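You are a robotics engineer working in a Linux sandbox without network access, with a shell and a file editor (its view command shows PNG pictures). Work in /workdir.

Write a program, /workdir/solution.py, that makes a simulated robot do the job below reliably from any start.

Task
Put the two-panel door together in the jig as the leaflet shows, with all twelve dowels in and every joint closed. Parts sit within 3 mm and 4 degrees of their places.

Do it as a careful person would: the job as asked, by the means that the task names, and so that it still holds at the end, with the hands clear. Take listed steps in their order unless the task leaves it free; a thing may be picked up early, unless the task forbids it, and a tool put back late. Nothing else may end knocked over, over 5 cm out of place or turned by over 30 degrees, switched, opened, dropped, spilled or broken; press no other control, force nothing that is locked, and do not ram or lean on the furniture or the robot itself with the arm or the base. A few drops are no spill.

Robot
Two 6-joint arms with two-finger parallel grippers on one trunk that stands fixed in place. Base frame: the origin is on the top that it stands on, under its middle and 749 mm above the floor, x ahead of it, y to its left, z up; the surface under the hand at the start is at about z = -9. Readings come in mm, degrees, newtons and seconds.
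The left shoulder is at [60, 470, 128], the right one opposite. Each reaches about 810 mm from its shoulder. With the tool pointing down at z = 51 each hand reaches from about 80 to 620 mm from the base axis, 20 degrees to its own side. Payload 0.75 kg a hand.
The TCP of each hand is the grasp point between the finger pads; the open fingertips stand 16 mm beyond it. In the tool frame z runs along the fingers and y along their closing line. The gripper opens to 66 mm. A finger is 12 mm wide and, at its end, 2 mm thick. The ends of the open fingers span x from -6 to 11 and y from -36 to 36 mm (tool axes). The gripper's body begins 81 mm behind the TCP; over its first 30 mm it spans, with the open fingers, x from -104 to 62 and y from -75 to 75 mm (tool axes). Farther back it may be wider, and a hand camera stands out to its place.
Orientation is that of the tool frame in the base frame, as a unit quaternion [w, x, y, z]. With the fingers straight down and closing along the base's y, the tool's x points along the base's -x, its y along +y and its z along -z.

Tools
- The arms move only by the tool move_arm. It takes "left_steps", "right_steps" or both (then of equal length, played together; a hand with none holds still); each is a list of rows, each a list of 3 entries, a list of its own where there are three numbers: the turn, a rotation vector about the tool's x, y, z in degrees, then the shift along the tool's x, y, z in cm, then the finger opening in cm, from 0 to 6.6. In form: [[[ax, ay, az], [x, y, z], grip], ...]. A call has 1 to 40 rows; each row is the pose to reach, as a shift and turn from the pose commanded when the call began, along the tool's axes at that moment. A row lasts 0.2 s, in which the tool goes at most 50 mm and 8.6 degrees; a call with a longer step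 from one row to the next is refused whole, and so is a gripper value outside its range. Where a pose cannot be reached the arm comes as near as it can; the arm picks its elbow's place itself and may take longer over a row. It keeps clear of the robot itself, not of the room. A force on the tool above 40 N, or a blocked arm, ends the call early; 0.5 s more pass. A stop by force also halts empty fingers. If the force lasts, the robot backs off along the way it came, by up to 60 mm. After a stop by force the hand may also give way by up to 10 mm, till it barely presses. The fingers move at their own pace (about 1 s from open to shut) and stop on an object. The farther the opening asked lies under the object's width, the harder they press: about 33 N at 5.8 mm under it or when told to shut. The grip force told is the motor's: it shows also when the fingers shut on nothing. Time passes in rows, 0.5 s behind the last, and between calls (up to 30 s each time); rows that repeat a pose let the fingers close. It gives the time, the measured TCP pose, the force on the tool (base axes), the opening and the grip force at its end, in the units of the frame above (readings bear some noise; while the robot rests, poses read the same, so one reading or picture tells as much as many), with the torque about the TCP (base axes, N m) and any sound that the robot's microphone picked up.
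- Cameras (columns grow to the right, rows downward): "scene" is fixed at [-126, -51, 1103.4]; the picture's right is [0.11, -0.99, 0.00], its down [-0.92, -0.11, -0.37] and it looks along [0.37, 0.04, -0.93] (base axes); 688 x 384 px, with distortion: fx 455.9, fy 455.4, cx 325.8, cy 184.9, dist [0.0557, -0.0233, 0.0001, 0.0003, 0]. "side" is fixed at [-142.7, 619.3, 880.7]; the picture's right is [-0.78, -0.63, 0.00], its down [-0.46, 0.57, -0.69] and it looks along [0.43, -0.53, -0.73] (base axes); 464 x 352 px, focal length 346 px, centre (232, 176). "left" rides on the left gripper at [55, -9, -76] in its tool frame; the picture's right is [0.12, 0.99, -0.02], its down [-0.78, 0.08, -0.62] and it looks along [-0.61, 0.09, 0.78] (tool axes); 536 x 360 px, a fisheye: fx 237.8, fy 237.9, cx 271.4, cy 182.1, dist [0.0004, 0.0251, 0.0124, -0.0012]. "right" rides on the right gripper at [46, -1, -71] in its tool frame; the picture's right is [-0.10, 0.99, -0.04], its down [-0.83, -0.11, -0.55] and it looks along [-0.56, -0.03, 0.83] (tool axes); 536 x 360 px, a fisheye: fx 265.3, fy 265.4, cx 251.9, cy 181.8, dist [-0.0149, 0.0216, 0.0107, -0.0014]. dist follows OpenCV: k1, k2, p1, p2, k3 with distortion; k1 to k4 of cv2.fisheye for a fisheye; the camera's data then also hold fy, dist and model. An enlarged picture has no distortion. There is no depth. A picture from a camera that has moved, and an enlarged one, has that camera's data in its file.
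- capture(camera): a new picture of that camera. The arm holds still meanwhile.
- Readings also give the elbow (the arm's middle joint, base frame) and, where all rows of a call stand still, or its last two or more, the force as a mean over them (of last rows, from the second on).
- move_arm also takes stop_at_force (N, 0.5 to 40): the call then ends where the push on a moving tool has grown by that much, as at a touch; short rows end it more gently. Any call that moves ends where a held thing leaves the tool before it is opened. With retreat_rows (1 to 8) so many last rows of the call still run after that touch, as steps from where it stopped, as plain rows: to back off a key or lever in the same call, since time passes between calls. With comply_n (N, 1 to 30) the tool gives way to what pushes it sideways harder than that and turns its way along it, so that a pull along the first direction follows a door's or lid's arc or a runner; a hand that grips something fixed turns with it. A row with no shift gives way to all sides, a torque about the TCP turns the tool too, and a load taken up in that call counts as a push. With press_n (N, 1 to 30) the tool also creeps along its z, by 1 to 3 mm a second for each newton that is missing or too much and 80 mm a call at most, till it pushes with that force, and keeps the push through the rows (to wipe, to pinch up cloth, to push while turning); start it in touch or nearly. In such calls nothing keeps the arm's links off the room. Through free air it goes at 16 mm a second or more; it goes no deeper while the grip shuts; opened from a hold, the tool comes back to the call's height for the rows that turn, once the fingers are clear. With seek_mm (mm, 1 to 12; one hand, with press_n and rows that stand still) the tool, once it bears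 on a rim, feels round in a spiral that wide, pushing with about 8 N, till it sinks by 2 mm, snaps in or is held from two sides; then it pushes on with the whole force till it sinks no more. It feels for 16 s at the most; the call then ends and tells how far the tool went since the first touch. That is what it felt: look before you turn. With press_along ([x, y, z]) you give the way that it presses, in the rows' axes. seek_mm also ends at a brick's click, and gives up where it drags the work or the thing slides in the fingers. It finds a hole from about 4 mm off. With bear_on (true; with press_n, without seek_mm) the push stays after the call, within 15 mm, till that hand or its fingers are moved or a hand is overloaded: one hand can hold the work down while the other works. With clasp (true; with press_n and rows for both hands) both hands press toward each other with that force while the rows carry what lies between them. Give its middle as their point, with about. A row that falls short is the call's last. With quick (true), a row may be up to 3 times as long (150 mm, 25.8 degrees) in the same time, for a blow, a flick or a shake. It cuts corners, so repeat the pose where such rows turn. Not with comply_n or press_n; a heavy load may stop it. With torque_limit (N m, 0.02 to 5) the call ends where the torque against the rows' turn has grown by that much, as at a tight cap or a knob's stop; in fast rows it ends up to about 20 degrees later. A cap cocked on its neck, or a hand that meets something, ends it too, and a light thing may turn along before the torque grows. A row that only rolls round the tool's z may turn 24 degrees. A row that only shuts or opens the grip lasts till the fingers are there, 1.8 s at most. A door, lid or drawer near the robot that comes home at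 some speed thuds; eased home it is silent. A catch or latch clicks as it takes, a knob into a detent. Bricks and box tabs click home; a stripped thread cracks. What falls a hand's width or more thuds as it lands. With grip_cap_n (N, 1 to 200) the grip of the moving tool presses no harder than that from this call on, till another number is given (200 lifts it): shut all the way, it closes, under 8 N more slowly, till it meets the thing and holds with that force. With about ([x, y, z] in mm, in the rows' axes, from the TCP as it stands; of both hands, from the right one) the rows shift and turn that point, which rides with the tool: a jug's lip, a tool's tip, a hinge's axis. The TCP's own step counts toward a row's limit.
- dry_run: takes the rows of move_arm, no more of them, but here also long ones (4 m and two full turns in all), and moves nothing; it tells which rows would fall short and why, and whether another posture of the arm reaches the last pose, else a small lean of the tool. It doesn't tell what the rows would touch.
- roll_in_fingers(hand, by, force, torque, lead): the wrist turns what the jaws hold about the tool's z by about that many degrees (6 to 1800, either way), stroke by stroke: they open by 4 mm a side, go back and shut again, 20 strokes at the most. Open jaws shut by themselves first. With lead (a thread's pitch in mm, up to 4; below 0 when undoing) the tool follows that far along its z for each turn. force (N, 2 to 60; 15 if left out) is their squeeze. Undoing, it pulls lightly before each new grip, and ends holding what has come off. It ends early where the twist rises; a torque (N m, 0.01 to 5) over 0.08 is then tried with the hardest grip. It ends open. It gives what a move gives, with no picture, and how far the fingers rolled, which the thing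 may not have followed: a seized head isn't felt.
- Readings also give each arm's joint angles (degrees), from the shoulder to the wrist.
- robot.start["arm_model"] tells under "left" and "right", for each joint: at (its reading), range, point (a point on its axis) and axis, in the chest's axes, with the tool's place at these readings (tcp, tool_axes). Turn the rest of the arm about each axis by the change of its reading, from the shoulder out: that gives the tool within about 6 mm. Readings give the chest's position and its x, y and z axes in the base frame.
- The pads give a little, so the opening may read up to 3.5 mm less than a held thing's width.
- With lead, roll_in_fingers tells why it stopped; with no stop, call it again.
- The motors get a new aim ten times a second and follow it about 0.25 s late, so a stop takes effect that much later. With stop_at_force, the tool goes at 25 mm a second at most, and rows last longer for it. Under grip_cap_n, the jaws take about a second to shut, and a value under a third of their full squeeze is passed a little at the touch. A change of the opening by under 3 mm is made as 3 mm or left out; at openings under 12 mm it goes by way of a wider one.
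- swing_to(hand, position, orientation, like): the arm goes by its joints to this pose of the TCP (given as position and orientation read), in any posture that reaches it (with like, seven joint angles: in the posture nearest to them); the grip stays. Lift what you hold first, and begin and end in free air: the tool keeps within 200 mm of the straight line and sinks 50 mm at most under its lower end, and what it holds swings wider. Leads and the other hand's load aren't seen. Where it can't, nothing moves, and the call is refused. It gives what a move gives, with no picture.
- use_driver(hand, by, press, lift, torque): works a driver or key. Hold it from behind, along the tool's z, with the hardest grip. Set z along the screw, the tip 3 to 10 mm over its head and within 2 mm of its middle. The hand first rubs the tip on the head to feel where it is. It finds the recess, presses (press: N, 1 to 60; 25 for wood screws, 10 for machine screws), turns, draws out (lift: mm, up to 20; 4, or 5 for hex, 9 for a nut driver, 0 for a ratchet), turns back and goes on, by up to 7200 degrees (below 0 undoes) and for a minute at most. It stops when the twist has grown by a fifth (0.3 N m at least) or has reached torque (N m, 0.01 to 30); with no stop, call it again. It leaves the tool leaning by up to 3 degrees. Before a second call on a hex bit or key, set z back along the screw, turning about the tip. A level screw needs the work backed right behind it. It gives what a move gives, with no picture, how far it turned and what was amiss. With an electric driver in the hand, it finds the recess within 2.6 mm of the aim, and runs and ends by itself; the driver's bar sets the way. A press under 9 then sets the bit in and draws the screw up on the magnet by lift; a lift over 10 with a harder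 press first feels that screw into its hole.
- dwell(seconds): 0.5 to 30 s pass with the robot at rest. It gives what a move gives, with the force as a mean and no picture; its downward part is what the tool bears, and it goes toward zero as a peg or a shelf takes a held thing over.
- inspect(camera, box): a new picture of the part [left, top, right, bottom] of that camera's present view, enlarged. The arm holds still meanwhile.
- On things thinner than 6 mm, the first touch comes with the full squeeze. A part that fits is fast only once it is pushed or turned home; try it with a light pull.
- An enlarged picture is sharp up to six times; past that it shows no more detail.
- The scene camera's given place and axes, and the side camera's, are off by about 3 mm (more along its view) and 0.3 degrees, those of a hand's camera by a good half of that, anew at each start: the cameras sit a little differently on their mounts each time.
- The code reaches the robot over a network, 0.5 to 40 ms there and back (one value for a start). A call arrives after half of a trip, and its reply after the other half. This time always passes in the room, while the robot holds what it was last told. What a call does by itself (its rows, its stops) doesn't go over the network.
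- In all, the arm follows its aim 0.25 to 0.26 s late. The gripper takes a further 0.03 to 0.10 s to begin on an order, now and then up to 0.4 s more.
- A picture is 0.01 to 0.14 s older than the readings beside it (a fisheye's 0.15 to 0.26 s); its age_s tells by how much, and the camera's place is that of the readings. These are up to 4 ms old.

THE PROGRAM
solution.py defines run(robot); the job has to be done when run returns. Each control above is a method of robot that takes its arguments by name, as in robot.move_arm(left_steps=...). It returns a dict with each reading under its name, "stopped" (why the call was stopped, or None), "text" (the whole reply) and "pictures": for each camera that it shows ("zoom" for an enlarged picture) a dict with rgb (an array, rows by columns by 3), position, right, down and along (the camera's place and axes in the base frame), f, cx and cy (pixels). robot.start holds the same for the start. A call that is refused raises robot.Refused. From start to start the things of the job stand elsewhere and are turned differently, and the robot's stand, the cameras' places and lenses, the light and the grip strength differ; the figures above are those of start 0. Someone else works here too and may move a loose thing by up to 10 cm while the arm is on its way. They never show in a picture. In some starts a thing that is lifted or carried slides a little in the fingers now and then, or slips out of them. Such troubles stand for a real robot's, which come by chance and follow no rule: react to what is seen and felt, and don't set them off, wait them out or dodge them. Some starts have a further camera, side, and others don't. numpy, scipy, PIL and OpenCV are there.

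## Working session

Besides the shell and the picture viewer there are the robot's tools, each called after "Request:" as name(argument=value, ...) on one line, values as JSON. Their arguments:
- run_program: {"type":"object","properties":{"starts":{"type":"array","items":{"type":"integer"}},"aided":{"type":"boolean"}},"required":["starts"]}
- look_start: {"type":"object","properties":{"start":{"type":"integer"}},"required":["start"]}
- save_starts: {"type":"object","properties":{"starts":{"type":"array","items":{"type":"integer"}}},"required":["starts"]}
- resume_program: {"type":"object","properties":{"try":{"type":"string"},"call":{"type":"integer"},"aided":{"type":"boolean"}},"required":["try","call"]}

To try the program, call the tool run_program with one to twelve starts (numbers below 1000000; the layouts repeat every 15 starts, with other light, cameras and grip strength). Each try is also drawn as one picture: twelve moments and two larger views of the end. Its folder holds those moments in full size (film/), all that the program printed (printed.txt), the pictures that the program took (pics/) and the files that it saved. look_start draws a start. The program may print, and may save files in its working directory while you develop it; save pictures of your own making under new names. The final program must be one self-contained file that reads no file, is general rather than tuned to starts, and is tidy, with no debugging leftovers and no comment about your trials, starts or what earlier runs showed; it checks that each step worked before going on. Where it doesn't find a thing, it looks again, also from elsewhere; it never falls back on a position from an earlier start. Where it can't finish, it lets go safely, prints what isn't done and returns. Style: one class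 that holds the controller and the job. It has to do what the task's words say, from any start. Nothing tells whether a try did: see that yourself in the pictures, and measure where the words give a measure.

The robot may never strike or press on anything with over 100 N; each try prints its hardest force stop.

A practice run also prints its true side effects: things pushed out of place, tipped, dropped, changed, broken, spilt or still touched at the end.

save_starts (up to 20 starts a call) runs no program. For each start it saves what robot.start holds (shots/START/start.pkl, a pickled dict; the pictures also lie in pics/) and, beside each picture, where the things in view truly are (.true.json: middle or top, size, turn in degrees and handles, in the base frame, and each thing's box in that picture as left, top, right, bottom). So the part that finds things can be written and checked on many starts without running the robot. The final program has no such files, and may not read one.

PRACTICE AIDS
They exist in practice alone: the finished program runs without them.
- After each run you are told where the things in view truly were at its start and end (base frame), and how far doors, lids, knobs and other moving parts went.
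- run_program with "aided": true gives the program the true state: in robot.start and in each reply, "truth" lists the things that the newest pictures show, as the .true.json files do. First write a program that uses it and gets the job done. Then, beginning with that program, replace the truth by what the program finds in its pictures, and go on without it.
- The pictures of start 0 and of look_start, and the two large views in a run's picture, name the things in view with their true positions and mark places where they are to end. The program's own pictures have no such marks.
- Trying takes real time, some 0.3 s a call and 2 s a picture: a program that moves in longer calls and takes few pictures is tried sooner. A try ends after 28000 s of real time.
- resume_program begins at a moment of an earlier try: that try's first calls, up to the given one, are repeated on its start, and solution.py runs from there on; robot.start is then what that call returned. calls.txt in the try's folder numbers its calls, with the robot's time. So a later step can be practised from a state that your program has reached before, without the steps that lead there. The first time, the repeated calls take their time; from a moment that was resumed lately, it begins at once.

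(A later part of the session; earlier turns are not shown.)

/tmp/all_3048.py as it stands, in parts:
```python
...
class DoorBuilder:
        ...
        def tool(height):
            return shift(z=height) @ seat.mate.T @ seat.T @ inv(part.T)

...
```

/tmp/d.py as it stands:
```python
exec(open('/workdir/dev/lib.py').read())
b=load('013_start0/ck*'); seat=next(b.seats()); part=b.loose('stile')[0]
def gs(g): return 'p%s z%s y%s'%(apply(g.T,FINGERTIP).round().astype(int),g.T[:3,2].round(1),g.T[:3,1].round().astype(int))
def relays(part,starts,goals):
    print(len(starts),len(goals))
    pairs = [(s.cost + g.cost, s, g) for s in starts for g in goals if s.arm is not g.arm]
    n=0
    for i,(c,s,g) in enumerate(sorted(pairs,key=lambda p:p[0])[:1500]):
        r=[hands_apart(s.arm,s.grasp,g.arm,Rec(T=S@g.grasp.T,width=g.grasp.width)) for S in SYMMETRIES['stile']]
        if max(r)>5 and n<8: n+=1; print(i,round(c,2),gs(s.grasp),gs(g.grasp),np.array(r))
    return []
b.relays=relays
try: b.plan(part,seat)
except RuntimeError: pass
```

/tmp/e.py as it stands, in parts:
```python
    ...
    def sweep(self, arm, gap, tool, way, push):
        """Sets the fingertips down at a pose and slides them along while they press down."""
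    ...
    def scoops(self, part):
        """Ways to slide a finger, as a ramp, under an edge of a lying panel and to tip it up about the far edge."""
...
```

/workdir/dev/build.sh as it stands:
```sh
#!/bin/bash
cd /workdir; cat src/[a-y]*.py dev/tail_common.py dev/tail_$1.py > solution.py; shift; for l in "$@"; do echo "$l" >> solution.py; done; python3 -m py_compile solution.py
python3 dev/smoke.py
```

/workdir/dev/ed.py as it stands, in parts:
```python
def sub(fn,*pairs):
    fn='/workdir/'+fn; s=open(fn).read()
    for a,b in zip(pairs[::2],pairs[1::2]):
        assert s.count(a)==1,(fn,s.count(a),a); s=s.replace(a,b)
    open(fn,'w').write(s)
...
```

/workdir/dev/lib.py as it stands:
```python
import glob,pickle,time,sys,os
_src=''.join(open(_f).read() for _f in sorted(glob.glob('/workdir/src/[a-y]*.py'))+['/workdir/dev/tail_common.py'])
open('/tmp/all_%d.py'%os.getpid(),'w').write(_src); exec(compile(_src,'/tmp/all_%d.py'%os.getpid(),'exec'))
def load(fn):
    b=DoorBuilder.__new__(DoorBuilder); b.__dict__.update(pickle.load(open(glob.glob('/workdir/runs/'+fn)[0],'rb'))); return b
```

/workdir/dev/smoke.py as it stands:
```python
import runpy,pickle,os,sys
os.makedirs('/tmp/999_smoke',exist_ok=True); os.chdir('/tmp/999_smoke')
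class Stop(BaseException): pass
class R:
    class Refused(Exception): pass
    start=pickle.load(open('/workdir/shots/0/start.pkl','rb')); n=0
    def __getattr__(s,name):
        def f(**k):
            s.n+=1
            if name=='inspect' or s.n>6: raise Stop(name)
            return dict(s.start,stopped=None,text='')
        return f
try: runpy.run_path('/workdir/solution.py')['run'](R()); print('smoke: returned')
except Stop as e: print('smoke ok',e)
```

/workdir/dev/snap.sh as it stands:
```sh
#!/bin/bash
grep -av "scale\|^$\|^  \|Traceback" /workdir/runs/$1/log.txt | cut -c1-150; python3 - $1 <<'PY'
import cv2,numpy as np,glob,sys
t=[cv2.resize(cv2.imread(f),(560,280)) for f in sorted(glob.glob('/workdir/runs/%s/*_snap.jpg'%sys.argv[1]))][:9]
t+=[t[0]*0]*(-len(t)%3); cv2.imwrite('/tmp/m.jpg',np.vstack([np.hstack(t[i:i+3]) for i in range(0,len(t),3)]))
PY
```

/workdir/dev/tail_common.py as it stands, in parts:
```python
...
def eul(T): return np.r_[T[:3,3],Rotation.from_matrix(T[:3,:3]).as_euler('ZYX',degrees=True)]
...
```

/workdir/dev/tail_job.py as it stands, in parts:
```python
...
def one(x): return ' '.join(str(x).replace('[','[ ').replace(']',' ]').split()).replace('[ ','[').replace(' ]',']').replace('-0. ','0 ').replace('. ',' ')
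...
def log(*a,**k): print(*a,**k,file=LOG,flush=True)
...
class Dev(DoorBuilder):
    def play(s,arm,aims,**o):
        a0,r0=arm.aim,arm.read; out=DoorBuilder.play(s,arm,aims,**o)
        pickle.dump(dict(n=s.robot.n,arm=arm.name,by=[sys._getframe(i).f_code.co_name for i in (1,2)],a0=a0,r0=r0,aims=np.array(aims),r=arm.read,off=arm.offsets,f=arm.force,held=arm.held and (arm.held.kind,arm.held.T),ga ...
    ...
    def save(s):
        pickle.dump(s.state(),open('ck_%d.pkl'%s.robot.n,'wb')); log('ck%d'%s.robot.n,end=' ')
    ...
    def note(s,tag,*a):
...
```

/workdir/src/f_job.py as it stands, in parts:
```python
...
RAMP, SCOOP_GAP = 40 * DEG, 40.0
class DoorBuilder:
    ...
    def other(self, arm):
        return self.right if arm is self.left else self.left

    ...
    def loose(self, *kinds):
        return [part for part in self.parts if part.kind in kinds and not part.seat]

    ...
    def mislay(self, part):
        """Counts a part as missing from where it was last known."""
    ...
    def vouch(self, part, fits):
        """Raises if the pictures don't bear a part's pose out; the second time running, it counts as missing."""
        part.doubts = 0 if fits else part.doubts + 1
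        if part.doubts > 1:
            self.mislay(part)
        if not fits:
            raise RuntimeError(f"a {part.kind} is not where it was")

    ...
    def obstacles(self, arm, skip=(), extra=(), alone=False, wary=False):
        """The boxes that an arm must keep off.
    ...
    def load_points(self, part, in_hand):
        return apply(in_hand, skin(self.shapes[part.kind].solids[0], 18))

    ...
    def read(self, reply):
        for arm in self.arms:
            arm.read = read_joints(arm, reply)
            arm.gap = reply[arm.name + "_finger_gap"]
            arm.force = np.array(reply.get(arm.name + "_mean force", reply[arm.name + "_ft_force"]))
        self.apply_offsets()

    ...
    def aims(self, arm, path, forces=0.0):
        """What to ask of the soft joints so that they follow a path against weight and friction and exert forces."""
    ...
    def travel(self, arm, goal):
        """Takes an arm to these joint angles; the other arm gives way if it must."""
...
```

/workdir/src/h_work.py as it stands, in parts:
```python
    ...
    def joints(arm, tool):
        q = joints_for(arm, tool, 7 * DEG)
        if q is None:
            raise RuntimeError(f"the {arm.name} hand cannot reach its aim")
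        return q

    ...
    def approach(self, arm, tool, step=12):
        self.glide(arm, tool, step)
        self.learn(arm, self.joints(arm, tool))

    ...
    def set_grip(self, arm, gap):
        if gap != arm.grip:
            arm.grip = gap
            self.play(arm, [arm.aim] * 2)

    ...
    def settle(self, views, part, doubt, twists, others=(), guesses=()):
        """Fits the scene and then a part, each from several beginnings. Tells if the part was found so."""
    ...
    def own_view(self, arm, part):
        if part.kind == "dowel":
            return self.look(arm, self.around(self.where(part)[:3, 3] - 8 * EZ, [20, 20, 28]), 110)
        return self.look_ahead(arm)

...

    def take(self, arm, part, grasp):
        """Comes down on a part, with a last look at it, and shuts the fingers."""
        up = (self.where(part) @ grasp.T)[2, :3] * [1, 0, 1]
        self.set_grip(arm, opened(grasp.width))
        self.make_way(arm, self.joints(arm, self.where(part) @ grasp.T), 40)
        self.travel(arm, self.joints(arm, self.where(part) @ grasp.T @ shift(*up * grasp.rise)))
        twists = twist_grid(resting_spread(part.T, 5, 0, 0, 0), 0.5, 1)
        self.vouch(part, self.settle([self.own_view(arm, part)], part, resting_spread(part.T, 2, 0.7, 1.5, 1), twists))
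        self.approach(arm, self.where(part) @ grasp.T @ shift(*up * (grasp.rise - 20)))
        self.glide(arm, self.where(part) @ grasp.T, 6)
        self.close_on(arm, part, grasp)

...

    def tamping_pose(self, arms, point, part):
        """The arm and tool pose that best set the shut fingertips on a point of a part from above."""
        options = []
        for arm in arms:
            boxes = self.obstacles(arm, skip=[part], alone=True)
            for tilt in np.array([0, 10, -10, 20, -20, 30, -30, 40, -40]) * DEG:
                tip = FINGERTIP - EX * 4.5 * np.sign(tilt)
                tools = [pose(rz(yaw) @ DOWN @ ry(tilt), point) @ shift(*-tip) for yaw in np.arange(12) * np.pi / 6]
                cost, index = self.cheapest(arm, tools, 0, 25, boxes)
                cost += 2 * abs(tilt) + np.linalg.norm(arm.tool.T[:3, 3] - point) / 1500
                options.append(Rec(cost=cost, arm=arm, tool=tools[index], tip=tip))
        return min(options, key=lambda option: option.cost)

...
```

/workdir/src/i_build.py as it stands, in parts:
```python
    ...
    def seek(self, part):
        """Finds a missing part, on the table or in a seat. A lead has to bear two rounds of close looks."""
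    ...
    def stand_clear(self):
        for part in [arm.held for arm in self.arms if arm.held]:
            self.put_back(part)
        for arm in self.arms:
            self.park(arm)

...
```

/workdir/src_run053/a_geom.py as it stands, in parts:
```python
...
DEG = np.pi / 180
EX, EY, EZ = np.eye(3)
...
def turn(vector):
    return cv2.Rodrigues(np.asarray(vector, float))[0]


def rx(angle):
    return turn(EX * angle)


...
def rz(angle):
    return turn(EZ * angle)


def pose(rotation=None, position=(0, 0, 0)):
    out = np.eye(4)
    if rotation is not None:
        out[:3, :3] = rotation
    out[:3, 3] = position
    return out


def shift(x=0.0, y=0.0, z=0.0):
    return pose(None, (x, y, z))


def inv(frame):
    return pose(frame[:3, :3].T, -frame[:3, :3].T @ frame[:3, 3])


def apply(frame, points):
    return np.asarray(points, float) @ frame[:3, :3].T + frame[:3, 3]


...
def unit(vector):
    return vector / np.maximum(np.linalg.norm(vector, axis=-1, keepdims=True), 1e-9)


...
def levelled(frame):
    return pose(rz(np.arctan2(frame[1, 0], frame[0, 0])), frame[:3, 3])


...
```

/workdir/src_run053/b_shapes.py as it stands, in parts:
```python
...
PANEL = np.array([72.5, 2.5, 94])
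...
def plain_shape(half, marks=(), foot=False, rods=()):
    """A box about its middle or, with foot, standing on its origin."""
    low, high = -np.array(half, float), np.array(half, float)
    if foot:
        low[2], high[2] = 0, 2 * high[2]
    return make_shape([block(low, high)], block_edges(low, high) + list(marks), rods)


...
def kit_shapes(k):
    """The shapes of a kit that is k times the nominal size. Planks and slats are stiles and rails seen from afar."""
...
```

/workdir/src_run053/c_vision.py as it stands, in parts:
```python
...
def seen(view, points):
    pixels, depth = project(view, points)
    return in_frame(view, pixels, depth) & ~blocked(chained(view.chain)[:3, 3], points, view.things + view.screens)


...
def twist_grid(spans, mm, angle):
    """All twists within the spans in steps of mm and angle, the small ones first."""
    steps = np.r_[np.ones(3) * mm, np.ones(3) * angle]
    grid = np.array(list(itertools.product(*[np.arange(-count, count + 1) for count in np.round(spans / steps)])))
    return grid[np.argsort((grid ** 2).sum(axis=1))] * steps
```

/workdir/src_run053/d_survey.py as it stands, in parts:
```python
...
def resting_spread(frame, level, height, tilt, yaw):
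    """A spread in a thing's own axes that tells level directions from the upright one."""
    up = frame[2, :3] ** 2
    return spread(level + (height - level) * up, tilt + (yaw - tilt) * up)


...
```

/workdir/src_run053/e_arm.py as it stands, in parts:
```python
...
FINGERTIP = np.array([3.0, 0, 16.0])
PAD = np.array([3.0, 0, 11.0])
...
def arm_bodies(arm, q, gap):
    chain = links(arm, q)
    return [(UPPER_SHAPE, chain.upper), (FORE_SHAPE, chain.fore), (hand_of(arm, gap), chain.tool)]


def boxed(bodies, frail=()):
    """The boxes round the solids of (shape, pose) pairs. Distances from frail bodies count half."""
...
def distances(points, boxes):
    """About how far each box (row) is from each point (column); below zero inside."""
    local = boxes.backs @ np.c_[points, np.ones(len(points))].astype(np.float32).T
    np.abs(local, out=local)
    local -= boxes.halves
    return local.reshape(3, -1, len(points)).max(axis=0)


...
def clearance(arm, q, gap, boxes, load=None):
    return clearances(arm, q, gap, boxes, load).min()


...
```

```bash
cd /workdir; cat > /tmp/x.py <<'EOF'
def FIX(b):
    part=[p for p in b.parts if p.strayed][0]; seat=b.steps[10]
    for move in sorted(b.scoops(part), key=lambda option: option.cost):
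        stops = [b.tamping_pose([b.other(move.arm)], hinge, part) for hinge in move.hinges]
        if all(stop.cost < np.inf for stop in stops): break
    stop=stops[0]; arm=move.arm; way=unit(move.slide); ax=np.cross(EZ,way)
    b.sweep(stop.arm, 0.0, stop.tool, 0 * EX, 10)
    tip=min((FINGERTIP+EZ+side*SCOOP_GAP/2*EY for side in (-1,1)),key=move.tool[2,:3].dot)
    inward, pad = (part.T @ move.grasp.T)[:3, 2], apply(part.T @ move.grasp.T, PAD); reach=abs(PANEL @ move.grasp.T[:3, 2]) * b.scale
    near, far = (pad + inward * ((part.T[:3, 3] - pad) @ inward + side * reach) for side in (-1, 1))
    near[2]=far[2]=b.table+0.5
    def hand(al,be,inn,up=0): return pose(turn(ax*(al*DEG-RAMP))@move.tool[:3,:3], far+turn(ax*be*DEG)@(near-far+inn*way)+up*EZ)@shift(*-tip)
    def do(keys,n,F):
        ks=np.concatenate([np.linspace(a,c,n+1)[1:] for a,c in zip(keys,keys[1:])]); r=b.play(arm,b.aims(arm,[b.joints(arm,hand(*k)) for k in ks],F))
        d=apply(arm.tool.T,tip)-apply(hand(*keys[-1]),tip); log('\n',keys[-1],r,'in %.1f up %.1f'%(d@way,d[2]),one(arm.force),end=' '); b.note('snap',arm)
    b.set_grip(arm,SCOOP_GAP); b.travel(arm,b.joints(arm,hand(72,0,-8,25))); b.approach(arm,hand(72,0,-8,8),6)
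    do([(72,0,-8,8),(72,0,-8,-1)],5,-1*EZ)
    do([(72,0,-8,-1),(72,0,4,-1)],7,-2*EZ+3*way)
    do([(72,0,4,-1),(38,0,6,0)],14,-1*EZ+3*way)
    do([(38,0,6,0),(38,3,12,0),(32,12,25,-12)],8,2*way)
    do([(32,12,25,-12),(22,22,30,-17.5)],8,0*way)
AFTER=lambda b:1/0
EOF
dev/build.sh job "RESUME=('055_start163',139)" UNTIL=0 "$(cat /tmp/x.py)"
```

```text
smoke ok move_arm
```

Request:
resume_program(try="055_start163", call=139)

```text
start 163: the program ran to its end; ended at 437 s after 31 calls; force stops 0; side effects: none; picture: runs/057_start163/film.png
truly, at the start (base frame, mm): door stile middle [396.0, -54.0, 8.0], turned -89.0 degrees; door stile middle [225.0, 3.0, 8.0], turned -91.0 degrees; single-grooved rail middle [338.0, 351.0, 13.0], turned -98.0 degrees; twin-grooved rail middle [317.0, 272.0, 13.0], turned -97.0 degrees; single-grooved rail middle [348.0, 423.0, 13.0], turned -107.0 degrees; door panel middle [345.0, -354.0, 98.0], turned -94.0 degrees; door panel middle [408.0, -359.0, 98.0], turned -94.0 degrees; fluted dowel middle [216.0, -271.0, 21.0], turned -94.0 degrees; fluted dowel middle [213.0, -300.0, 21.0], turned -94.0 degrees; fluted dowel middle [211.0, -330.0, 21.0], turned -94.0 degrees; fluted dowel middle [209.0, -359.0, 21.0], turned -94.0 degrees; fluted dowel middle [207.0, -389.0, 21.0], turned -94.0 degrees; fluted dowel middle [205.0, -418.0, 21.0], turned -94.0 degrees; fluted dowel middle [249.0, -273.0, 21.0], turned -94.0 degrees; fluted dowel middle [247.0, -303.0, 21.0], turned -94.0 degrees; fluted dowel middle [245.0, -332.0, 21.0], turned -94.0 degrees
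truly, at the end (base frame, mm): door stile middle [392.0, -54.0, 8.0], turned -90.0 degrees; door stile middle [225.0, 3.0, 8.0], turned -91.0 degrees; single-grooved rail middle [338.0, 351.0, 13.0], turned -98.0 degrees; twin-grooved rail middle [317.0, 272.0, 13.0], turned -97.0 degrees; single-grooved rail middle [348.0, 423.0, 13.0], turned -107.0 degrees; door panel middle [345.0, -354.0, 98.0], turned -94.0 degrees; door panel middle [79.0, 166.0, 2.0], turned -8.0 degrees; fluted dowel middle [216.0, -271.0, 21.0], turned -94.0 degrees; fluted dowel middle [213.0, -300.0, 21.0], turned -94.0 degrees; fluted dowel middle [211.0, -330.0, 21.0], turned -94.0 degrees; fluted dowel middle [209.0, -359.0, 21.0], turned -94.0 degrees; fluted dowel middle [207.0, -389.0, 21.0], turned -94.0 degrees; fluted dowel middle [205.0, -418.0, 21.0], turned -94.0 degrees; fluted dowel middle [249.0, -273.0, 21.0], turned -94.0 degrees; fluted dowel middle [247.0, -303.0, 21.0], turned -94.0 degrees; fluted dowel middle [245.0, -332.0, 21.0], turned -94.0 degrees
2620, in <lambda>
    AFTER=lambda b:1/0
                   ~^~
ZeroDivisionError: division by zero

done 0 real 38 cpu 2
```

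```bash
cd /workdir; dev/snap.sh 057_start163
```

```text
A[0 0 0.] 10/10[-1.6 -2.3 -5.] 
 (72, 0, -8, -1) None in 1.2 up 5.7 [-1.5 10 30.5] 
 (72, 0, 4, -1) None in 2.3 up 5.5 [-0.8 11.8 18.1] 
 (38, 0, 6, 0) None in 5.7 up 6.1 [-0.3 0.6 9.] 
 (32, 12, 25, -12) None in 3.3 up 3.5 [0.4 1.9 2.] 
ZeroDivisionError: division by zero
ck167 
```

View /tmp/m.jpg

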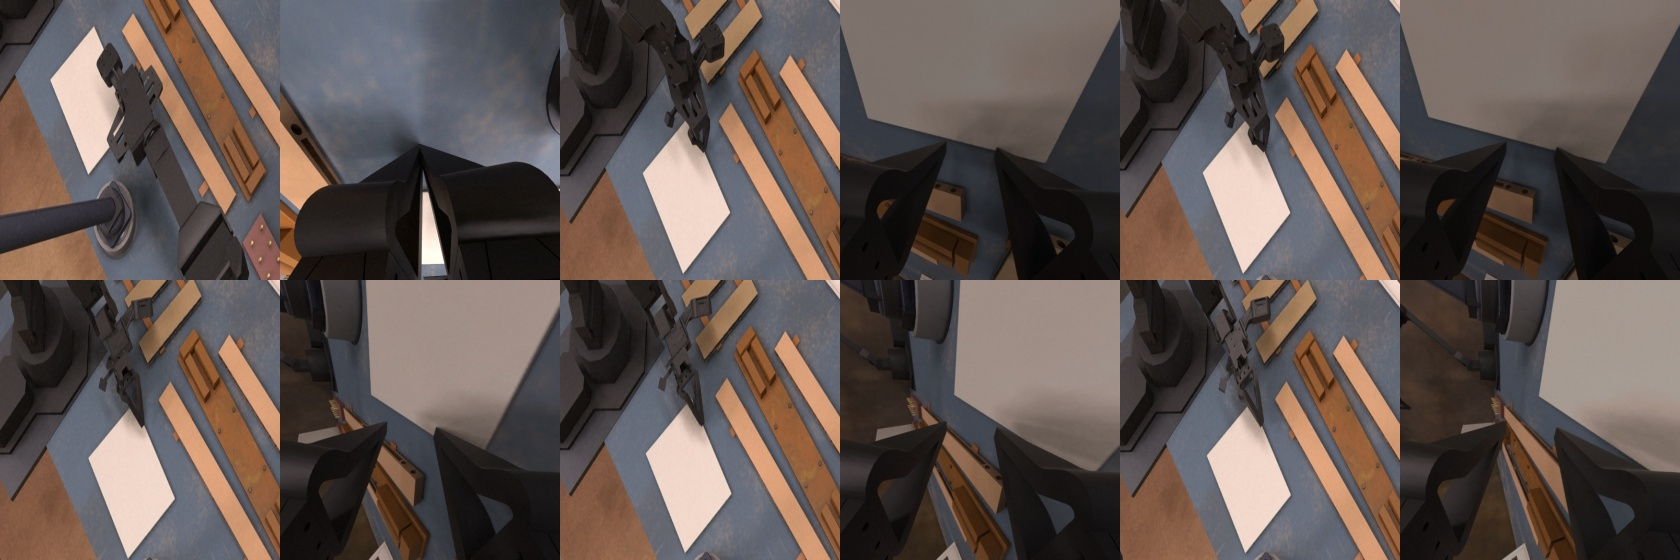

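```bash
cd /workdir; cat > /tmp/t.py <<'EOF'
import sys; sys.path.insert(0,'dev')
from lib import *
b=load('055_start163/ck_139.pkl'); b.shapes=kit_shapes(b.scale)
part=[p for p in b.parts if p.strayed][0]; print(eul(part.T),b.table,b.scale)
for m in sorted(b.scoops(part),key=lambda m:m.cost)[:8]: print(m.arm.name,round(m.cost,1),m.grasp.T[:3,3].round(),m.grasp.T[:3,2].round(),m.slide.round(),np.round(m.hinges),m.start[:3,3].round())
EOF
python3 /tmp/t.py; sed -n 1,69p src/e_grasps.py | head -45
```

```text
[113.66 134.28   1.23  -7.51  -0.03  89.66] -2.4186089915448292 0.9866903036991636
left -3.0 [ 28.  -0. -67.] [0. 0. 1.] [ -6. -49.   0.] [[127.  46.   4.]] [154. 229.  25.]
left -2.3 [ 28.  -0. -67.] [0. 0. 1.] [ -6. -49.   0.] [[127.  46.   4.]] [154. 229.  25.]
left -1.9 [ 28.  -0. -67.] [0. 0. 1.] [ -6. -49.   0.] [[127.  46.   4.]] [154. 229.  25.]
left -1.6 [ 28.  -0. -83.] [0. 0. 1.] [ -5. -37.   0.] [[127.  46.   4.]] [154. 229.  25.]
left -1.0 [ 28.  -0. -83.] [0. 0. 1.] [ -5. -37.   0.] [[127.  46.   4.]] [154. 229.  25.]
left -0.5 [ 28.  -0. -83.] [0. 0. 1.] [ -5. -37.   0.] [[127.  46.   4.]] [154. 229.  25.]
# ---------------------------------------------------------------- ways to hold the parts

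HALF_TURNS = [pose(turn(axis * np.pi)) for axis in (0 * EX, EX, EY, EZ)]
SYMMETRIES = dict(stile=HALF_TURNS[::3], rail=HALF_TURNS[:2], twin=HALF_TURNS, panel=HALF_TURNS,
                  dowel=[flip @ pose(rz(k * np.pi / 6)) for flip in HALF_TURNS[:2] for k in range(12)])

# Closing axis, axis of the face that the fingers come over, places along it, most tilt, depth, cost.
# A grasp that costs LIFTABLE or more only serves to shift a part on the table.
LIFTABLE = 5.0
STANDOFF = 45.0
RAIL_FANS = [(0, 1, (0, 30, 55, 75), 60, 11.3, 0.3), (0, 1, (0, 40), 30, 8.5, 1.5), (1, 2, (0,), 60, 26, 0.0),
             (1, 2, (0,), 30, 45, 0.0), (1, 0, (0, 40), 15, 24, 0.3)]
FANS = dict(stile=[(2, 1, (0, 30, 60, 90), 30, 11.3, 0.3), (2, 1, (0, 45, 130, 180), 45, 9, 1.0),
                   (2, 1, (0, 50, 125), 30, 4.5, LIFTABLE), (1, 2, (0, 30, 60), 30, 25, 0.0)],
            rail=RAIL_FANS, twin=RAIL_FANS,
            panel=[(1, 2, (0, 25), 60, depth, 0.0) for depth in (26, 42, 58)] + [(1, 0, (0, 40), 30, 45, 0.3)],
            dowel=[(1, 2, (0,), 45, 13.5, 0.0), (1, 0, (10,), 30, 6.5, 1.0)])


def grasp_fan(kind, half, k):
    """Poses of the tool in a part's frame, one of each set that the part's symmetry makes alike.

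    Each comes with the least room that it needs, and with how far the hand must rise or go back to be clear.
    """
    found = {}
    for closing, facing, places, most, depth, cost in FANS[kind]:
        along = np.eye(3)[3 - closing - facing]
        for flip, side, way, place, tilt in itertools.product(*[(1, -1)] * 3, places, np.arange(-most, most + 1, 15) * DEG):
            across, outward = np.eye(3)[closing] * flip, np.eye(3)[facing] * side
            axes = np.c_[np.cross(outward, across), across, -outward] @ ry(tilt)
            tip = outward * (half[facing] - depth * k + 5.5 * abs(np.sin(tilt))) + along * way * place * k
            pad = tip + along * (along @ axes[:, 2]) * 4
            tool = pose(axes, pad - axes @ FINGERTIP)
            key = min(tuple(((twin @ tool).ravel() + 0.00123).round(1)) for twin in SYMMETRIES[kind])
            price = cost + 0.7 * tilt ** 2 + pad @ pad * (WEIGHTS[kind] / 60) ** 2
            found.setdefault(key, Rec(T=tool, width=2 * half[closing], cost=price, least=1.0 if cost < LIFTABLE else -2.5,
                                      rise=max(depth + 22, STANDOFF), back=max((depth + 20) / np.cos(tilt), STANDOFF)))
    return list(found.values())


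def opened(width):
    """How far the fingers stand open before and after they hold something this wide."""
    return min(width * 1.1 + 11, WIDE_OPEN)
```

```bash
cd /workdir; cat > /tmp/t.py <<'EOF'
import pickle
for r in ('055_start163','056_start163','057_start163'):
    t=pickle.load(open('runs/%s/truth.pkl'%r,'rb')); print(r,type(t),len(t))
EOF
python3 /tmp/t.py; grep -a "FOUND\|drag\|ck1" runs/055_start163/log.txt | cut -c1-140; ls runs/055_start163/film runs/055_start163/*.jpg | head -40
```

```text
055_start163 <class 'list'> 1824
056_start163 <class 'list'> 1567
057_start163 <class 'list'> 0
ck116 
FOUND panel [114 134 1 -8 0 90.] None ck139 
#139 drag [174 126 4.] [-52 30 0.] A[0 0 0.] 4/-2[-2.9 2.9 -2.3] A[0 0 0.] 
FOUND panel [45 190 1 -10 0 90.] None ck165 
FOUND panel [8 195 0 177 0 90.] None ck197 
    refind(); b.drag(part); refind(); tryscoop()
runs/055_start163/0102_snap.jpg
runs/055_start163/0105_snap.jpg
runs/055_start163/0112_snap.jpg
runs/055_start163/0116_tryscoop.jpg
runs/055_start163/0125_pale.jpg
runs/055_start163/0132_pale.jpg
runs/055_start163/0132_seek.jpg
runs/055_start163/0139_pale.jpg
runs/055_start163/0139_seek.jpg
runs/055_start163/0146_snap.jpg
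runs/055_start163/0152_pale.jpg
runs/055_start163/0159_pale.jpg
runs/055_start163/0159_seek.jpg
runs/055_start163/0165_pale.jpg
runs/055_start163/0165_seek.jpg
runs/055_start163/0171_snap.jpg
runs/055_start163/0175_snap.jpg
runs/055_start163/0179_pale.jpg
runs/055_start163/0186_pale.jpg
runs/055_start163/0186_seek.jpg
runs/055_start163/0197_pale.jpg
runs/055_start163/0197_seek.jpg
runs/055_start163/0201_snap.jpg
runs/055_start163/0205_snap.jpg
runs/055_start163/fail_left.jpg
runs/055_start163/fail_right.jpg
runs/055_start163/fail_scene.jpg

runs/055_start163/film:
00_0s.png
01_30s.png
02_63s.png
03_85s.png
04_125s.png
05_162s.png
06_217s.png
07_278s.png
08_357s.png
09_433s.png
10_539s.png
```

```bash
cd /workdir; cat > /tmp/t.py <<'EOF'
import pickle
for r in ('055_start163','056_start163'):
    t=pickle.load(open('runs/%s/truth.pkl'%r,'rb')); last=None
    for e in t:
        s=str(e)
        if 'panel' in s:
            d=e[-1] if not isinstance(e,dict) else e
            m=[round(x) for x in d['middle']] if isinstance(d,dict) else s[:120]
            if (not isinstance(m,list) or m[2]<60) and m!=last: print(r,e[0] if not isinstance(e,dict) else '',m); last=m
EOF
python3 /tmp/t.py | head -30
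```

```text
055_start163 99 (99, 'door panel', array([ 345., -354.,   98.]), -94.0, 2)
055_start163 99 (99, 'door panel', array([ 293., -149.,   31.]), -7.0, 90)
055_start163 100 (100, 'door panel', array([ 345., -354.,   98.]), -94.0, 2)
055_start163 100 (100, 'door panel', array([ 293., -149.,   31.]), -7.0, 90)
055_start163 101 (101, 'door panel', array([ 345., -354.,   98.]), -94.0, 2)
055_start163 101 (101, 'door panel', array([ 293., -149.,   31.]), -7.0, 90)
055_start163 102 (102, 'door panel', array([ 345., -354.,   98.]), -94.0, 2)
055_start163 102 (102, 'door panel', array([ 290., -161.,   31.]), -8.0, 90)
055_start163 103 (103, 'door panel', array([ 345., -354.,   98.]), -94.0, 2)
055_start163 103 (103, 'door panel', array([ 290., -161.,   31.]), -8.0, 90)
055_start163 104 (104, 'door panel', array([ 345., -354.,   98.]), -94.0, 2)
055_start163 104 (104, 'door panel', array([ 290., -161.,   31.]), -8.0, 90)
055_start163 105 (105, 'door panel', array([ 345., -354.,   98.]), -94.0, 2)
055_start163 105 (105, 'door panel', array([ 292., -185.,   64.]), -2.0, 122)
055_start163 106 (106, 'door panel', array([ 345., -354.,   98.]), -94.0, 2)
055_start163 106 (106, 'door panel', array([ 292., -185.,   64.]), -2.0, 122)
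055_start163 107 (107, 'door panel', array([ 345., -354.,   98.]), -94.0, 2)
055_start163 107 (107, 'door panel', array([ 292., -185.,   64.]), -2.0, 122)
055_start163 108 (108, 'door panel', array([ 345., -354.,   98.]), -94.0, 2)
055_start163 108 (108, 'door panel', array([ 292., -186.,   65.]), -2.0, 123)
055_start163 109 (109, 'door panel', array([ 345., -354.,   98.]), -94.0, 2)
055_start163 109 (109, 'door panel', array([ 292., -186.,   65.]), -2.0, 123)
055_start163 110 (110, 'door panel', array([ 345., -354.,   98.]), -94.0, 2)
055_start163 110 (110, 'door panel', array([ 292., -187.,   66.]), -2.0, 123)
055_start163 111 (111, 'door panel', array([ 345., -354.,   98.]), -94.0, 2)
055_start163 111 (111, 'door panel', array([ 292., -192.,   77.]), -7.0, 130)
055_start163 112 (112, 'door panel', array([ 345., -354.,   98.]), -94.0, 2)
055_start163 112 (112, 'door panel', array([ 292., -192.,  119.]), -8.0, 130)
055_start163 113 (113, 'door panel', array([ 345., -354.,   98.]), -94.0, 2)
055_start163 113 (113, 'door panel', array([ 292., -192.,  119.]), -8.0, 130)Traceback (most recent call last):
  File "/tmp/t.py", line 9, in <module>
    if (not isinstance(m,list) or m[2]<60) and m!=last: print(r,e[0] if not isinstance(e,dict) else '',m); last=m
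                                                        ~~~~~^^^^^^^^^^^^^^^^^^^^^^^^^^^^^^^^^^^^^^^^^^^^
BrokenPipeError: [Errno 32] Broken pipe
```

```bash
cd /workdir; cat > dev/tr.py <<'EOF'
"""tr.py RUN_startK NAME [maxlines]: true moves of things whose name has NAME (aided runs)"""
import pickle,sys,numpy as np
t=pickle.load(open('/workdir/runs/%s/truth.pkl'%sys.argv[1],'rb')); seen=[]; out=[]
for e in t:
    if sys.argv[2] in e[1] and all(np.abs(e[2]-s).max()>6 for s in seen): seen.append(e[2]); out.append('#%d %s %d/%d'%(e[0],e[2].astype(int).tolist(),e[3],e[4]))
print('; '.join(out[-int((sys.argv+[30])[3]):]))
EOF
python3 dev/tr.py 055_start163 panel 12; python3 dev/tr.py 056_start163 panel 8
```

```text
#105 [292, -185, 64] -2/122; #111 [292, -192, 77] -7/130; #112 [292, -192, 119] -8/130; #117 [135, 102, 93] -7/128; #118 [118, 130, 68] -9/130; #119 [121, 124, 55] -9/126; #120 [121, 128, 47] -8/120; #121 [121, 133, 2] -8/90; #144 [77, 184, 2] -8/90; #146 [53, 188, 2] -10/90; #171 [16, 193, 2] -3/90; #201 [-27, 196, 2] -4/90
#140 [345, -354, 98] -94/2; #140 [121, 133, 2] -8/90; #142 [77, 184, 2] -8/90; #191 [112, 148, 2] -8/90; #216 [115, 114, 2] -8/90
```

```bash
cd /workdir
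python3 - <<'EOF'
import sys; sys.path.insert(0,'dev')
from ed import *
sub('src/h_work.py','''    def take(self, arm, part, grasp):
''','''    def last_look(self, arm, part):
        """Makes sure that a part is still there now that the hand has come."""
        twists = twist_grid(resting_spread(part.T, 5, 0, 0, 0), 0.5, 1)
        self.vouch(part, self.settle([self.own_view(arm, part)], part, resting_spread(part.T, 2, 0.7, 1.5, 1), twists))

    def take(self, arm, part, grasp):
''','''        twists = twist_grid(resting_spread(part.T, 5, 0, 0, 0), 0.5, 1)
        self.vouch(part, self.settle([self.own_view(arm, part)], part, resting_spread(part.T, 2, 0.7, 1.5, 1), twists))
        self.approach(''','''        self.last_look(arm, part)
        self.approach(''','"""Comes down on a part, with a last look at it, and shuts the fingers."""','"""Comes down on a part and shuts the fingers."""',
'def tamping_pose(self, arms, point, part):','def tamping_pose(self, arms, point, part, extra=()):',
'''            boxes = self.obstacles(arm, skip=[part], alone=True)
            for tilt''','''            boxes = self.obstacles(arm, [part], extra, alone=True)
            for tilt''')
s=open('/tmp/x.py').read()
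s=s.replace('''    for move in sorted(''','''    p=b.tamping_pose([b.right],part.T[:3,3],part); b.travel(p.arm,b.joints(p.arm,shift(z=45)@p.tool))
    try: b.last_look(p.arm,part)
    except RuntimeError as e: log(e)
    b.mislay(part); b.stand_clear(); b.seek(part); b.save()
    for move in sorted(''')
s=s.replace("hinge, part) for hinge","hinge, part, [(plain_shape((95,95,300)),levelled(part.T)@shift(*apply(inv(levelled(part.T)),move.start[:3,3])))]) for hinge")
s=s.replace('''    b.sweep(stop.arm, 0.0, stop.tool, 0 * EX, 10)
''','')
s=s.replace('''b.travel(arm,b.joints(arm,hand(72,0,-8,25))); b.approach''','''b.travel(arm,b.joints(arm,hand(72,0,-8,35))); b.last_look(arm,part)
    inward, pad = (part.T @ move.grasp.T)[:3, 2], apply(part.T @ move.grasp.T, PAD)
    near, far = (pad + inward * ((part.T[:3, 3] - pad) @ inward + side * reach) for side in (-1, 1))
    near[2]=far[2]=b.table+0.5
    b.sweep(stop.arm, 0.0, stop.tool, 0 * EX, 10)
    assert np.linalg.norm(arm.tool.T[:3,3]-near)<80
    b.approach''')
open('/tmp/x.py','w').write(s)
EOF
dev/build.sh job "RESUME=('055_start163',139)" UNTIL=0 "$(cat /tmp/x.py)"
cat > /tmp/t.py <<'EOF'
import sys; sys.path.insert(0,'dev')
from lib import *
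for ck in ('055_start163/ck_139','056_start163/ck_185','056_start163/ck_210','056_start163/ck_235'):
    b=load(ck+'.pkl'); b.shapes=kit_shapes(b.scale)
    part=[p for p in b.parts if p.strayed][0]; print(eul(part.T),len(list(b.scoops(part))),end=' ')
    b.parts=[p for p in b.parts if p.kind not in('rail','twin')]; print(len(list(b.scoops(part))))
EOF
python3 /tmp/t.py
```

```text
smoke ok move_arm
[113.66 134.28   1.23  -7.51  -0.03  89.66] 6 6
[ 69.88 185.09   1.12  -7.56   0.02  89.68] 0 0
[105.34 148.79   0.83 172.38  -0.11  90.36] 0 0
[107.78 114.45   1.33 171.47   0.15  90.05] 6 6
```

```bash
cd /workdir; grep -a -B1 "^== 10 " runs/053_start141/log.txt | grep -ao "ck[0-9]*"; cat > /tmp/t.py <<'EOF'
import sys,re,time; sys.path.insert(0,'dev')
from lib import *
s=open('runs/053_start141/log.txt').read(); n=re.findall(r'ck(\d+)',s[:s.index('== 10 ')])[-1]
b=load('053_start141/ck_%s.pkl'%n); b.shapes=kit_shapes(b.scale)
print(eul(b.jig.T),[eul(p.T)[:2] for p in b.loose('stile')])
part=b.loose('panel')[0]; boxes=b.obstacles(b.left,skip=[part],alone=True); t=time.time()
for x in (520,470,420,300,200,150,100,50):
    row=''
    for y in range(400,-301,-70):
        for yaw in (0,45,90,135):
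            part.T=pose(rz(yaw*DEG)@rx(np.pi/2),(x,y,b.table+3.5))
            if distances(b.load_points(part,part.T),boxes)[1:].min()<0: row+=' '; continue
            row+='#' if next(b.scoops(part),None) else '.'
        row+='|'
    print('%4d'%x,row)
print(time.time()-t)
EOF
python3 /tmp/t.py
```

```text
ck710
[309.16 -32.39  -9.05  90.27  -0.     0.  ] [array([414.71,   9.94])]
 520     |    |    |    |    |    |    |#   |#   | . .|    |
 470     |    |    |    |    |    |    |    |    |    |    |
 420     |    |    |    |    |    |    |    |    |    |    |
 300 .#.#|####|  # |    |    |    |    |    |    |    |    |
 200     |    |####|#   |#   |#   |#   |#   |#   |    |    |
 150     |    |# ##|####|####|### |# # |####|#.#.|#. .|    |
 100     |    |. # |.#.#| #  |    |    |    |.#.#|.#.#|    |
  50     |    |. # |.#.#|    |    |    |    |. .#|.#.#|    |
11.403685331344604
```

```bash
cd /workdir; python3 - <<'EOF'
s=open('/tmp/x.py').read().split('\n')
s=[l for l in s if not any(k in l for k in ('p=b.tamping_pose([b.right]','b.last_look(p.arm','except RuntimeError as e: log(e)','b.seek(part)'))]
open('/tmp/x.py','w').write('\n'.join(s))
EOF
cat > /tmp/t.py <<'EOF'
import sys; sys.path.insert(0,'dev')
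from lib import *
b=load('056_start163/ck_235.pkl'); b.shapes=kit_shapes(b.scale)
part=[p for p in b.parts if p.strayed][0]
for move in sorted(b.scoops(part),key=lambda m:m.cost)[:2]:
    st=b.tamping_pose([b.other(move.arm)],move.hinges[0],part,[(plain_shape((95,95,300)),levelled(part.T)@shift(*apply(inv(levelled(part.T)),move.start[:3,3])))])
    print(move.arm.name,move.slide,st.cost,clearance(st.arm,b.joints(st.arm,st.tool),0,boxed(arm_bodies(move.arm,b.joints(move.arm,move.start),40))))
EOF
python3 /tmp/t.py; dev/build.sh job "RESUME=('056_start163',235)" UNTIL=0 "$(cat /tmp/x.py)"
```

```text
left [ -7.27 -48.46   0.  ] 0.5119547086715419 63.167335510253906
left [ -7.27 -48.46   0.  ] 0.5119547086715419 63.167335510253906
smoke ok inspect
```

Request:
resume_program(try="056_start163", call=235, aided=true)

```text
start 163: the program ran to its end; ended at 695 s after 28 calls; force stops 1, the hardest at 40 N; side effects: pd panel1 is still touched; picture: runs/058_start163/film.png
truly, at the start (base frame, mm): door stile middle [396.0, -54.0, 8.0], turned -89.0 degrees; door stile middle [225.0, 3.0, 8.0], turned -91.0 degrees; single-grooved rail middle [338.0, 351.0, 13.0], turned -98.0 degrees; twin-grooved rail middle [317.0, 272.0, 13.0], turned -97.0 degrees; single-grooved rail middle [348.0, 423.0, 13.0], turned -107.0 degrees; door panel middle [345.0, -354.0, 98.0], turned -94.0 degrees; door panel middle [408.0, -359.0, 98.0], turned -94.0 degrees; fluted dowel middle [216.0, -271.0, 21.0], turned -94.0 degrees; fluted dowel middle [213.0, -300.0, 21.0], turned -94.0 degrees; fluted dowel middle [211.0, -330.0, 21.0], turned -94.0 degrees; fluted dowel middle [209.0, -359.0, 21.0], turned -94.0 degrees; fluted dowel middle [207.0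, -389.0, 21.0], turned -94.0 degrees; fluted dowel middle [205.0, -418.0, 21.0], turned -94.0 degrees; fluted dowel middle [249.0, -273.0, 21.0], turned -94.0 degrees; fluted dowel middle [247.0, -303.0, 21.0], turned -94.0 degrees; fluted dowel middle [245.0, -332.0, 21.0], turned -94.0 degrees
truly, at the end (base frame, mm): door stile middle [392.0, -54.0, 8.0], turned -90.0 degrees; door stile middle [225.0, 3.0, 8.0], turned -91.0 degrees; single-grooved rail middle [338.0, 351.0, 13.0], turned -98.0 degrees; twin-grooved rail middle [317.0, 272.0, 13.0], turned -97.0 degrees; single-grooved rail middle [348.0, 423.0, 13.0], turned -107.0 degrees; door panel middle [345.0, -354.0, 98.0], turned -94.0 degrees; door panel middle [116.0, 109.0, 28.0], turned -10.0 degrees; fluted dowel middle [216.0, -271.0, 21.0], turned -94.0 degrees; fluted dowel middle [213.0, -300.0, 21.0], turned -94.0 degrees; fluted dowel middle [211.0, -330.0, 21.0], turned -94.0 degrees; fluted dowel middle [249.0, -273.0, 21.0], turned -94.0 degrees; fluted dowel middle [247.0, -303.0, 21.0], turned -94.0 degrees; fluted dowel middle [245.0, -332.0, 21.0], turned -94.0 degrees; fluted dowel middle [243.0, -362.0, 21.0], turned -94.0 degrees
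2629, in <lambda>
    AFTER=lambda b:1/0
                   ~^~
ZeroDivisionError: division by zero

done 0 real 31 cpu 2
```

```bash
cd /workdir; dev/snap.sh 058_start163; python3 dev/tr.py 058_start163 panel 8
```

```text
#238 last_look 0.98 [0.93 0.93 0.93] d [-0.8 -0.7 -0.1 0.2 -0.1 0.2] 10/9[-1.4 0.7 0.3] 
 (72, 0, -8, -1) None in -1.2 up 0.8 [-0.9 0.9 7.9] 
 (72, 0, 4, -1) None in -6.3 up 0.7 [-2 21.2 19.1] 
 (38, 0, 6, 0) None in 2.9 up 3.0 [-0.3 -1.2 1.8] 
 (32, 12, 25, -12) None in 0.7 up 1.2 [-2.1 4.2 2.2] 
ZeroDivisionError: division by zero
ck260 
#236 [345, -354, 98] -94/2; #236 [115, 114, 2] -8/90; #255 [116, 111, 19] -9/101; #258 [116, 109, 28] -10/107
```

View /tmp/m.jpg

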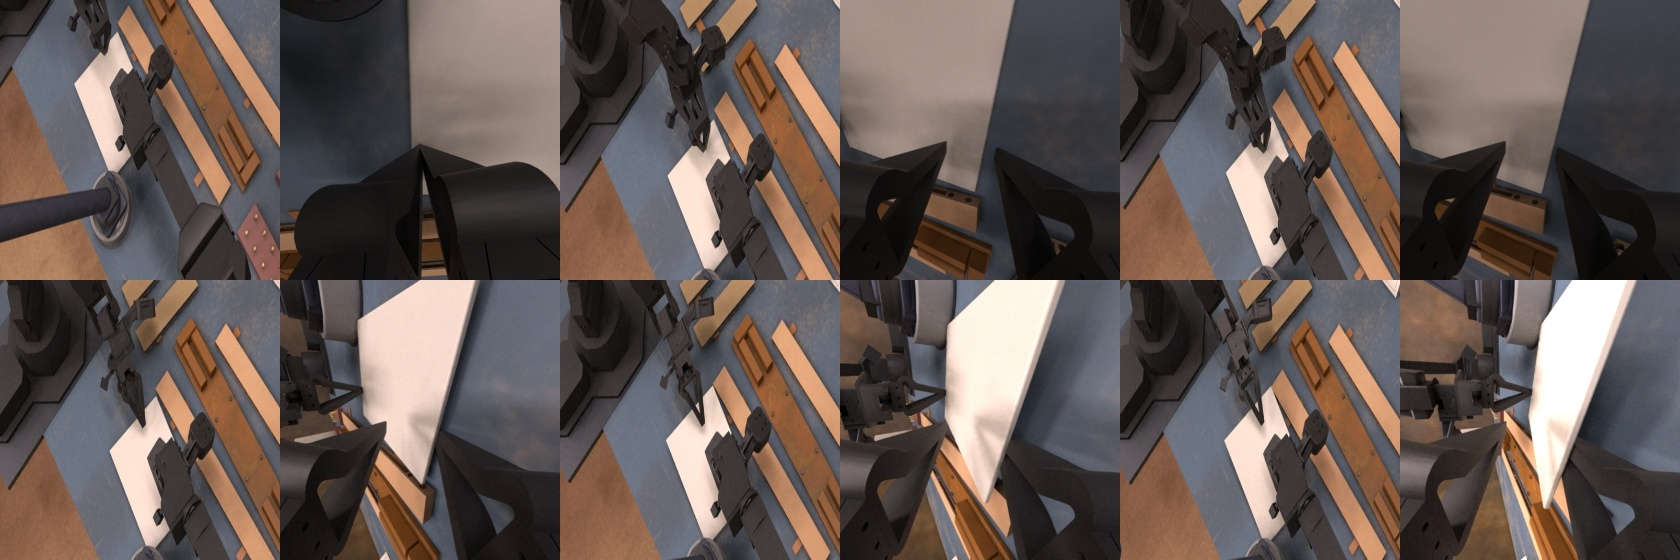

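```bash
cd /workdir; grep -a " in " runs/058_start163/log.txt | cut -c1-200 | head -6; cat dev/raw.py; python3 - <<'EOF'
import pickle
f=open('runs/058_start163/raw.pkl','rb')
while 1:
    try: r=pickle.load(f)
    except EOFError: break
    print(r['n'],r['arm'],r['by'],r['f'],r.get('stop'))
EOF
```

```text
 (72, 0, -8, -1) None in -1.2 up 0.8 [-0.9 0.9 7.9] 
 (72, 0, 4, -1) None in -6.3 up 0.7 [-2 21.2 19.1] 
 (38, 0, 6, 0) None in 2.9 up 3.0 [-0.3 -1.2 1.8] 
 (32, 12, 25, -12) None in 0.7 up 1.2 [-2.1 4.2 2.2] 
 (22, 22, 30, -17.5) None in 0.7 up 1.2 [0 -0.6 2.1] Traceback (most recent call last):
  File "solution.py", line 2594, in run
def raws(d):
    f=open('/workdir/runs/%s/raw.pkl'%d,'rb'); out=[]
    while 1:
        try: out.append(Rec(**pickle.load(f)))
        except EOFError: return out
def scat(sets,W=430,H=330,nc=3):
    t=[]
    for title,series in sets:
        im=np.full((H,W,3),255,np.uint8); A=np.concatenate([np.c_[x,y] for x,y in series]); lo,hi=np.percentile(A,0.2,axis=0),np.percentile(A,99.8,axis=0); lo,hi=lo-.05*(hi-lo),hi+.05*(hi-lo)
        P=lambda x,y:(int((x-lo[0])/(hi[0]-lo[0])*W),int(H-(y-lo[1])/(hi[1]-lo[1])*H))
        cv2.line(im,P(lo[0],0),P(hi[0],0),(190,)*3); cv2.line(im,P(0,lo[1]),P(0,hi[1]),(190,)*3)
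        for k,(x,y) in enumerate(series):
            c=[(0,0,220),(220,0,0),(0,150,0),(0,160,220),(180,0,180),(160,160,0),(0,0,0),(120,120,120)][k%8]
            for a,b_ in zip(x,y): cv2.circle(im,P(a,b_),1,c,-1)
        cv2.putText(im,'%s x %.2f..%.2f y %.2f..%.2f'%(title,lo[0],hi[0],lo[1],hi[1]),(3,13),0,.42,(0,0,0)); cv2.rectangle(im,(0,0),(W-1,H-1),(0,0,0)); t.append(im)
    t+=[0*t[0]]*(-len(t)%nc); cv2.imwrite('/tmp/m.png',np.vstack([np.hstack(t[i:i+nc]) for i in range(0,len(t),nc)]))
def one(x): return ' '.join(str(x).replace('[','[ ').replace(']',' ]').split()).replace('[ ','[').replace(' ]',']').replace('-0. ','0 ').replace('. ',' ')
236 left ['set_grip', 'FIX'] [ 1.04 -0.55  1.95] None
237 left ['follow', 'follow'] [-2.8  2.3 -0.9] None
239 right ['set_grip', 'sweep'] [-0.1   0.32  1.84] None
240 right ['follow', 'follow'] [-0.2 -7.7 -0.1] None
241 right ['follow', 'follow'] [-0.6 -2.4  1.2] None
242 right ['sweep', 'FIX'] [0.7 0.2 8.7] None
245 left ['follow', 'follow'] [-0.6 -0.1  2.2] None
246 left ['do', 'FIX'] [-0.9  0.9  7.9] None
249 left ['do', 'FIX'] [-2.  21.2 19.1] None
252 left ['do', 'FIX'] [-0.3 -1.2  1.8] None
255 left ['do', 'FIX'] [-2.1  4.2  2.2] None
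258 left ['do', 'FIX'] [ 0.  -0.6  2.1] None
```

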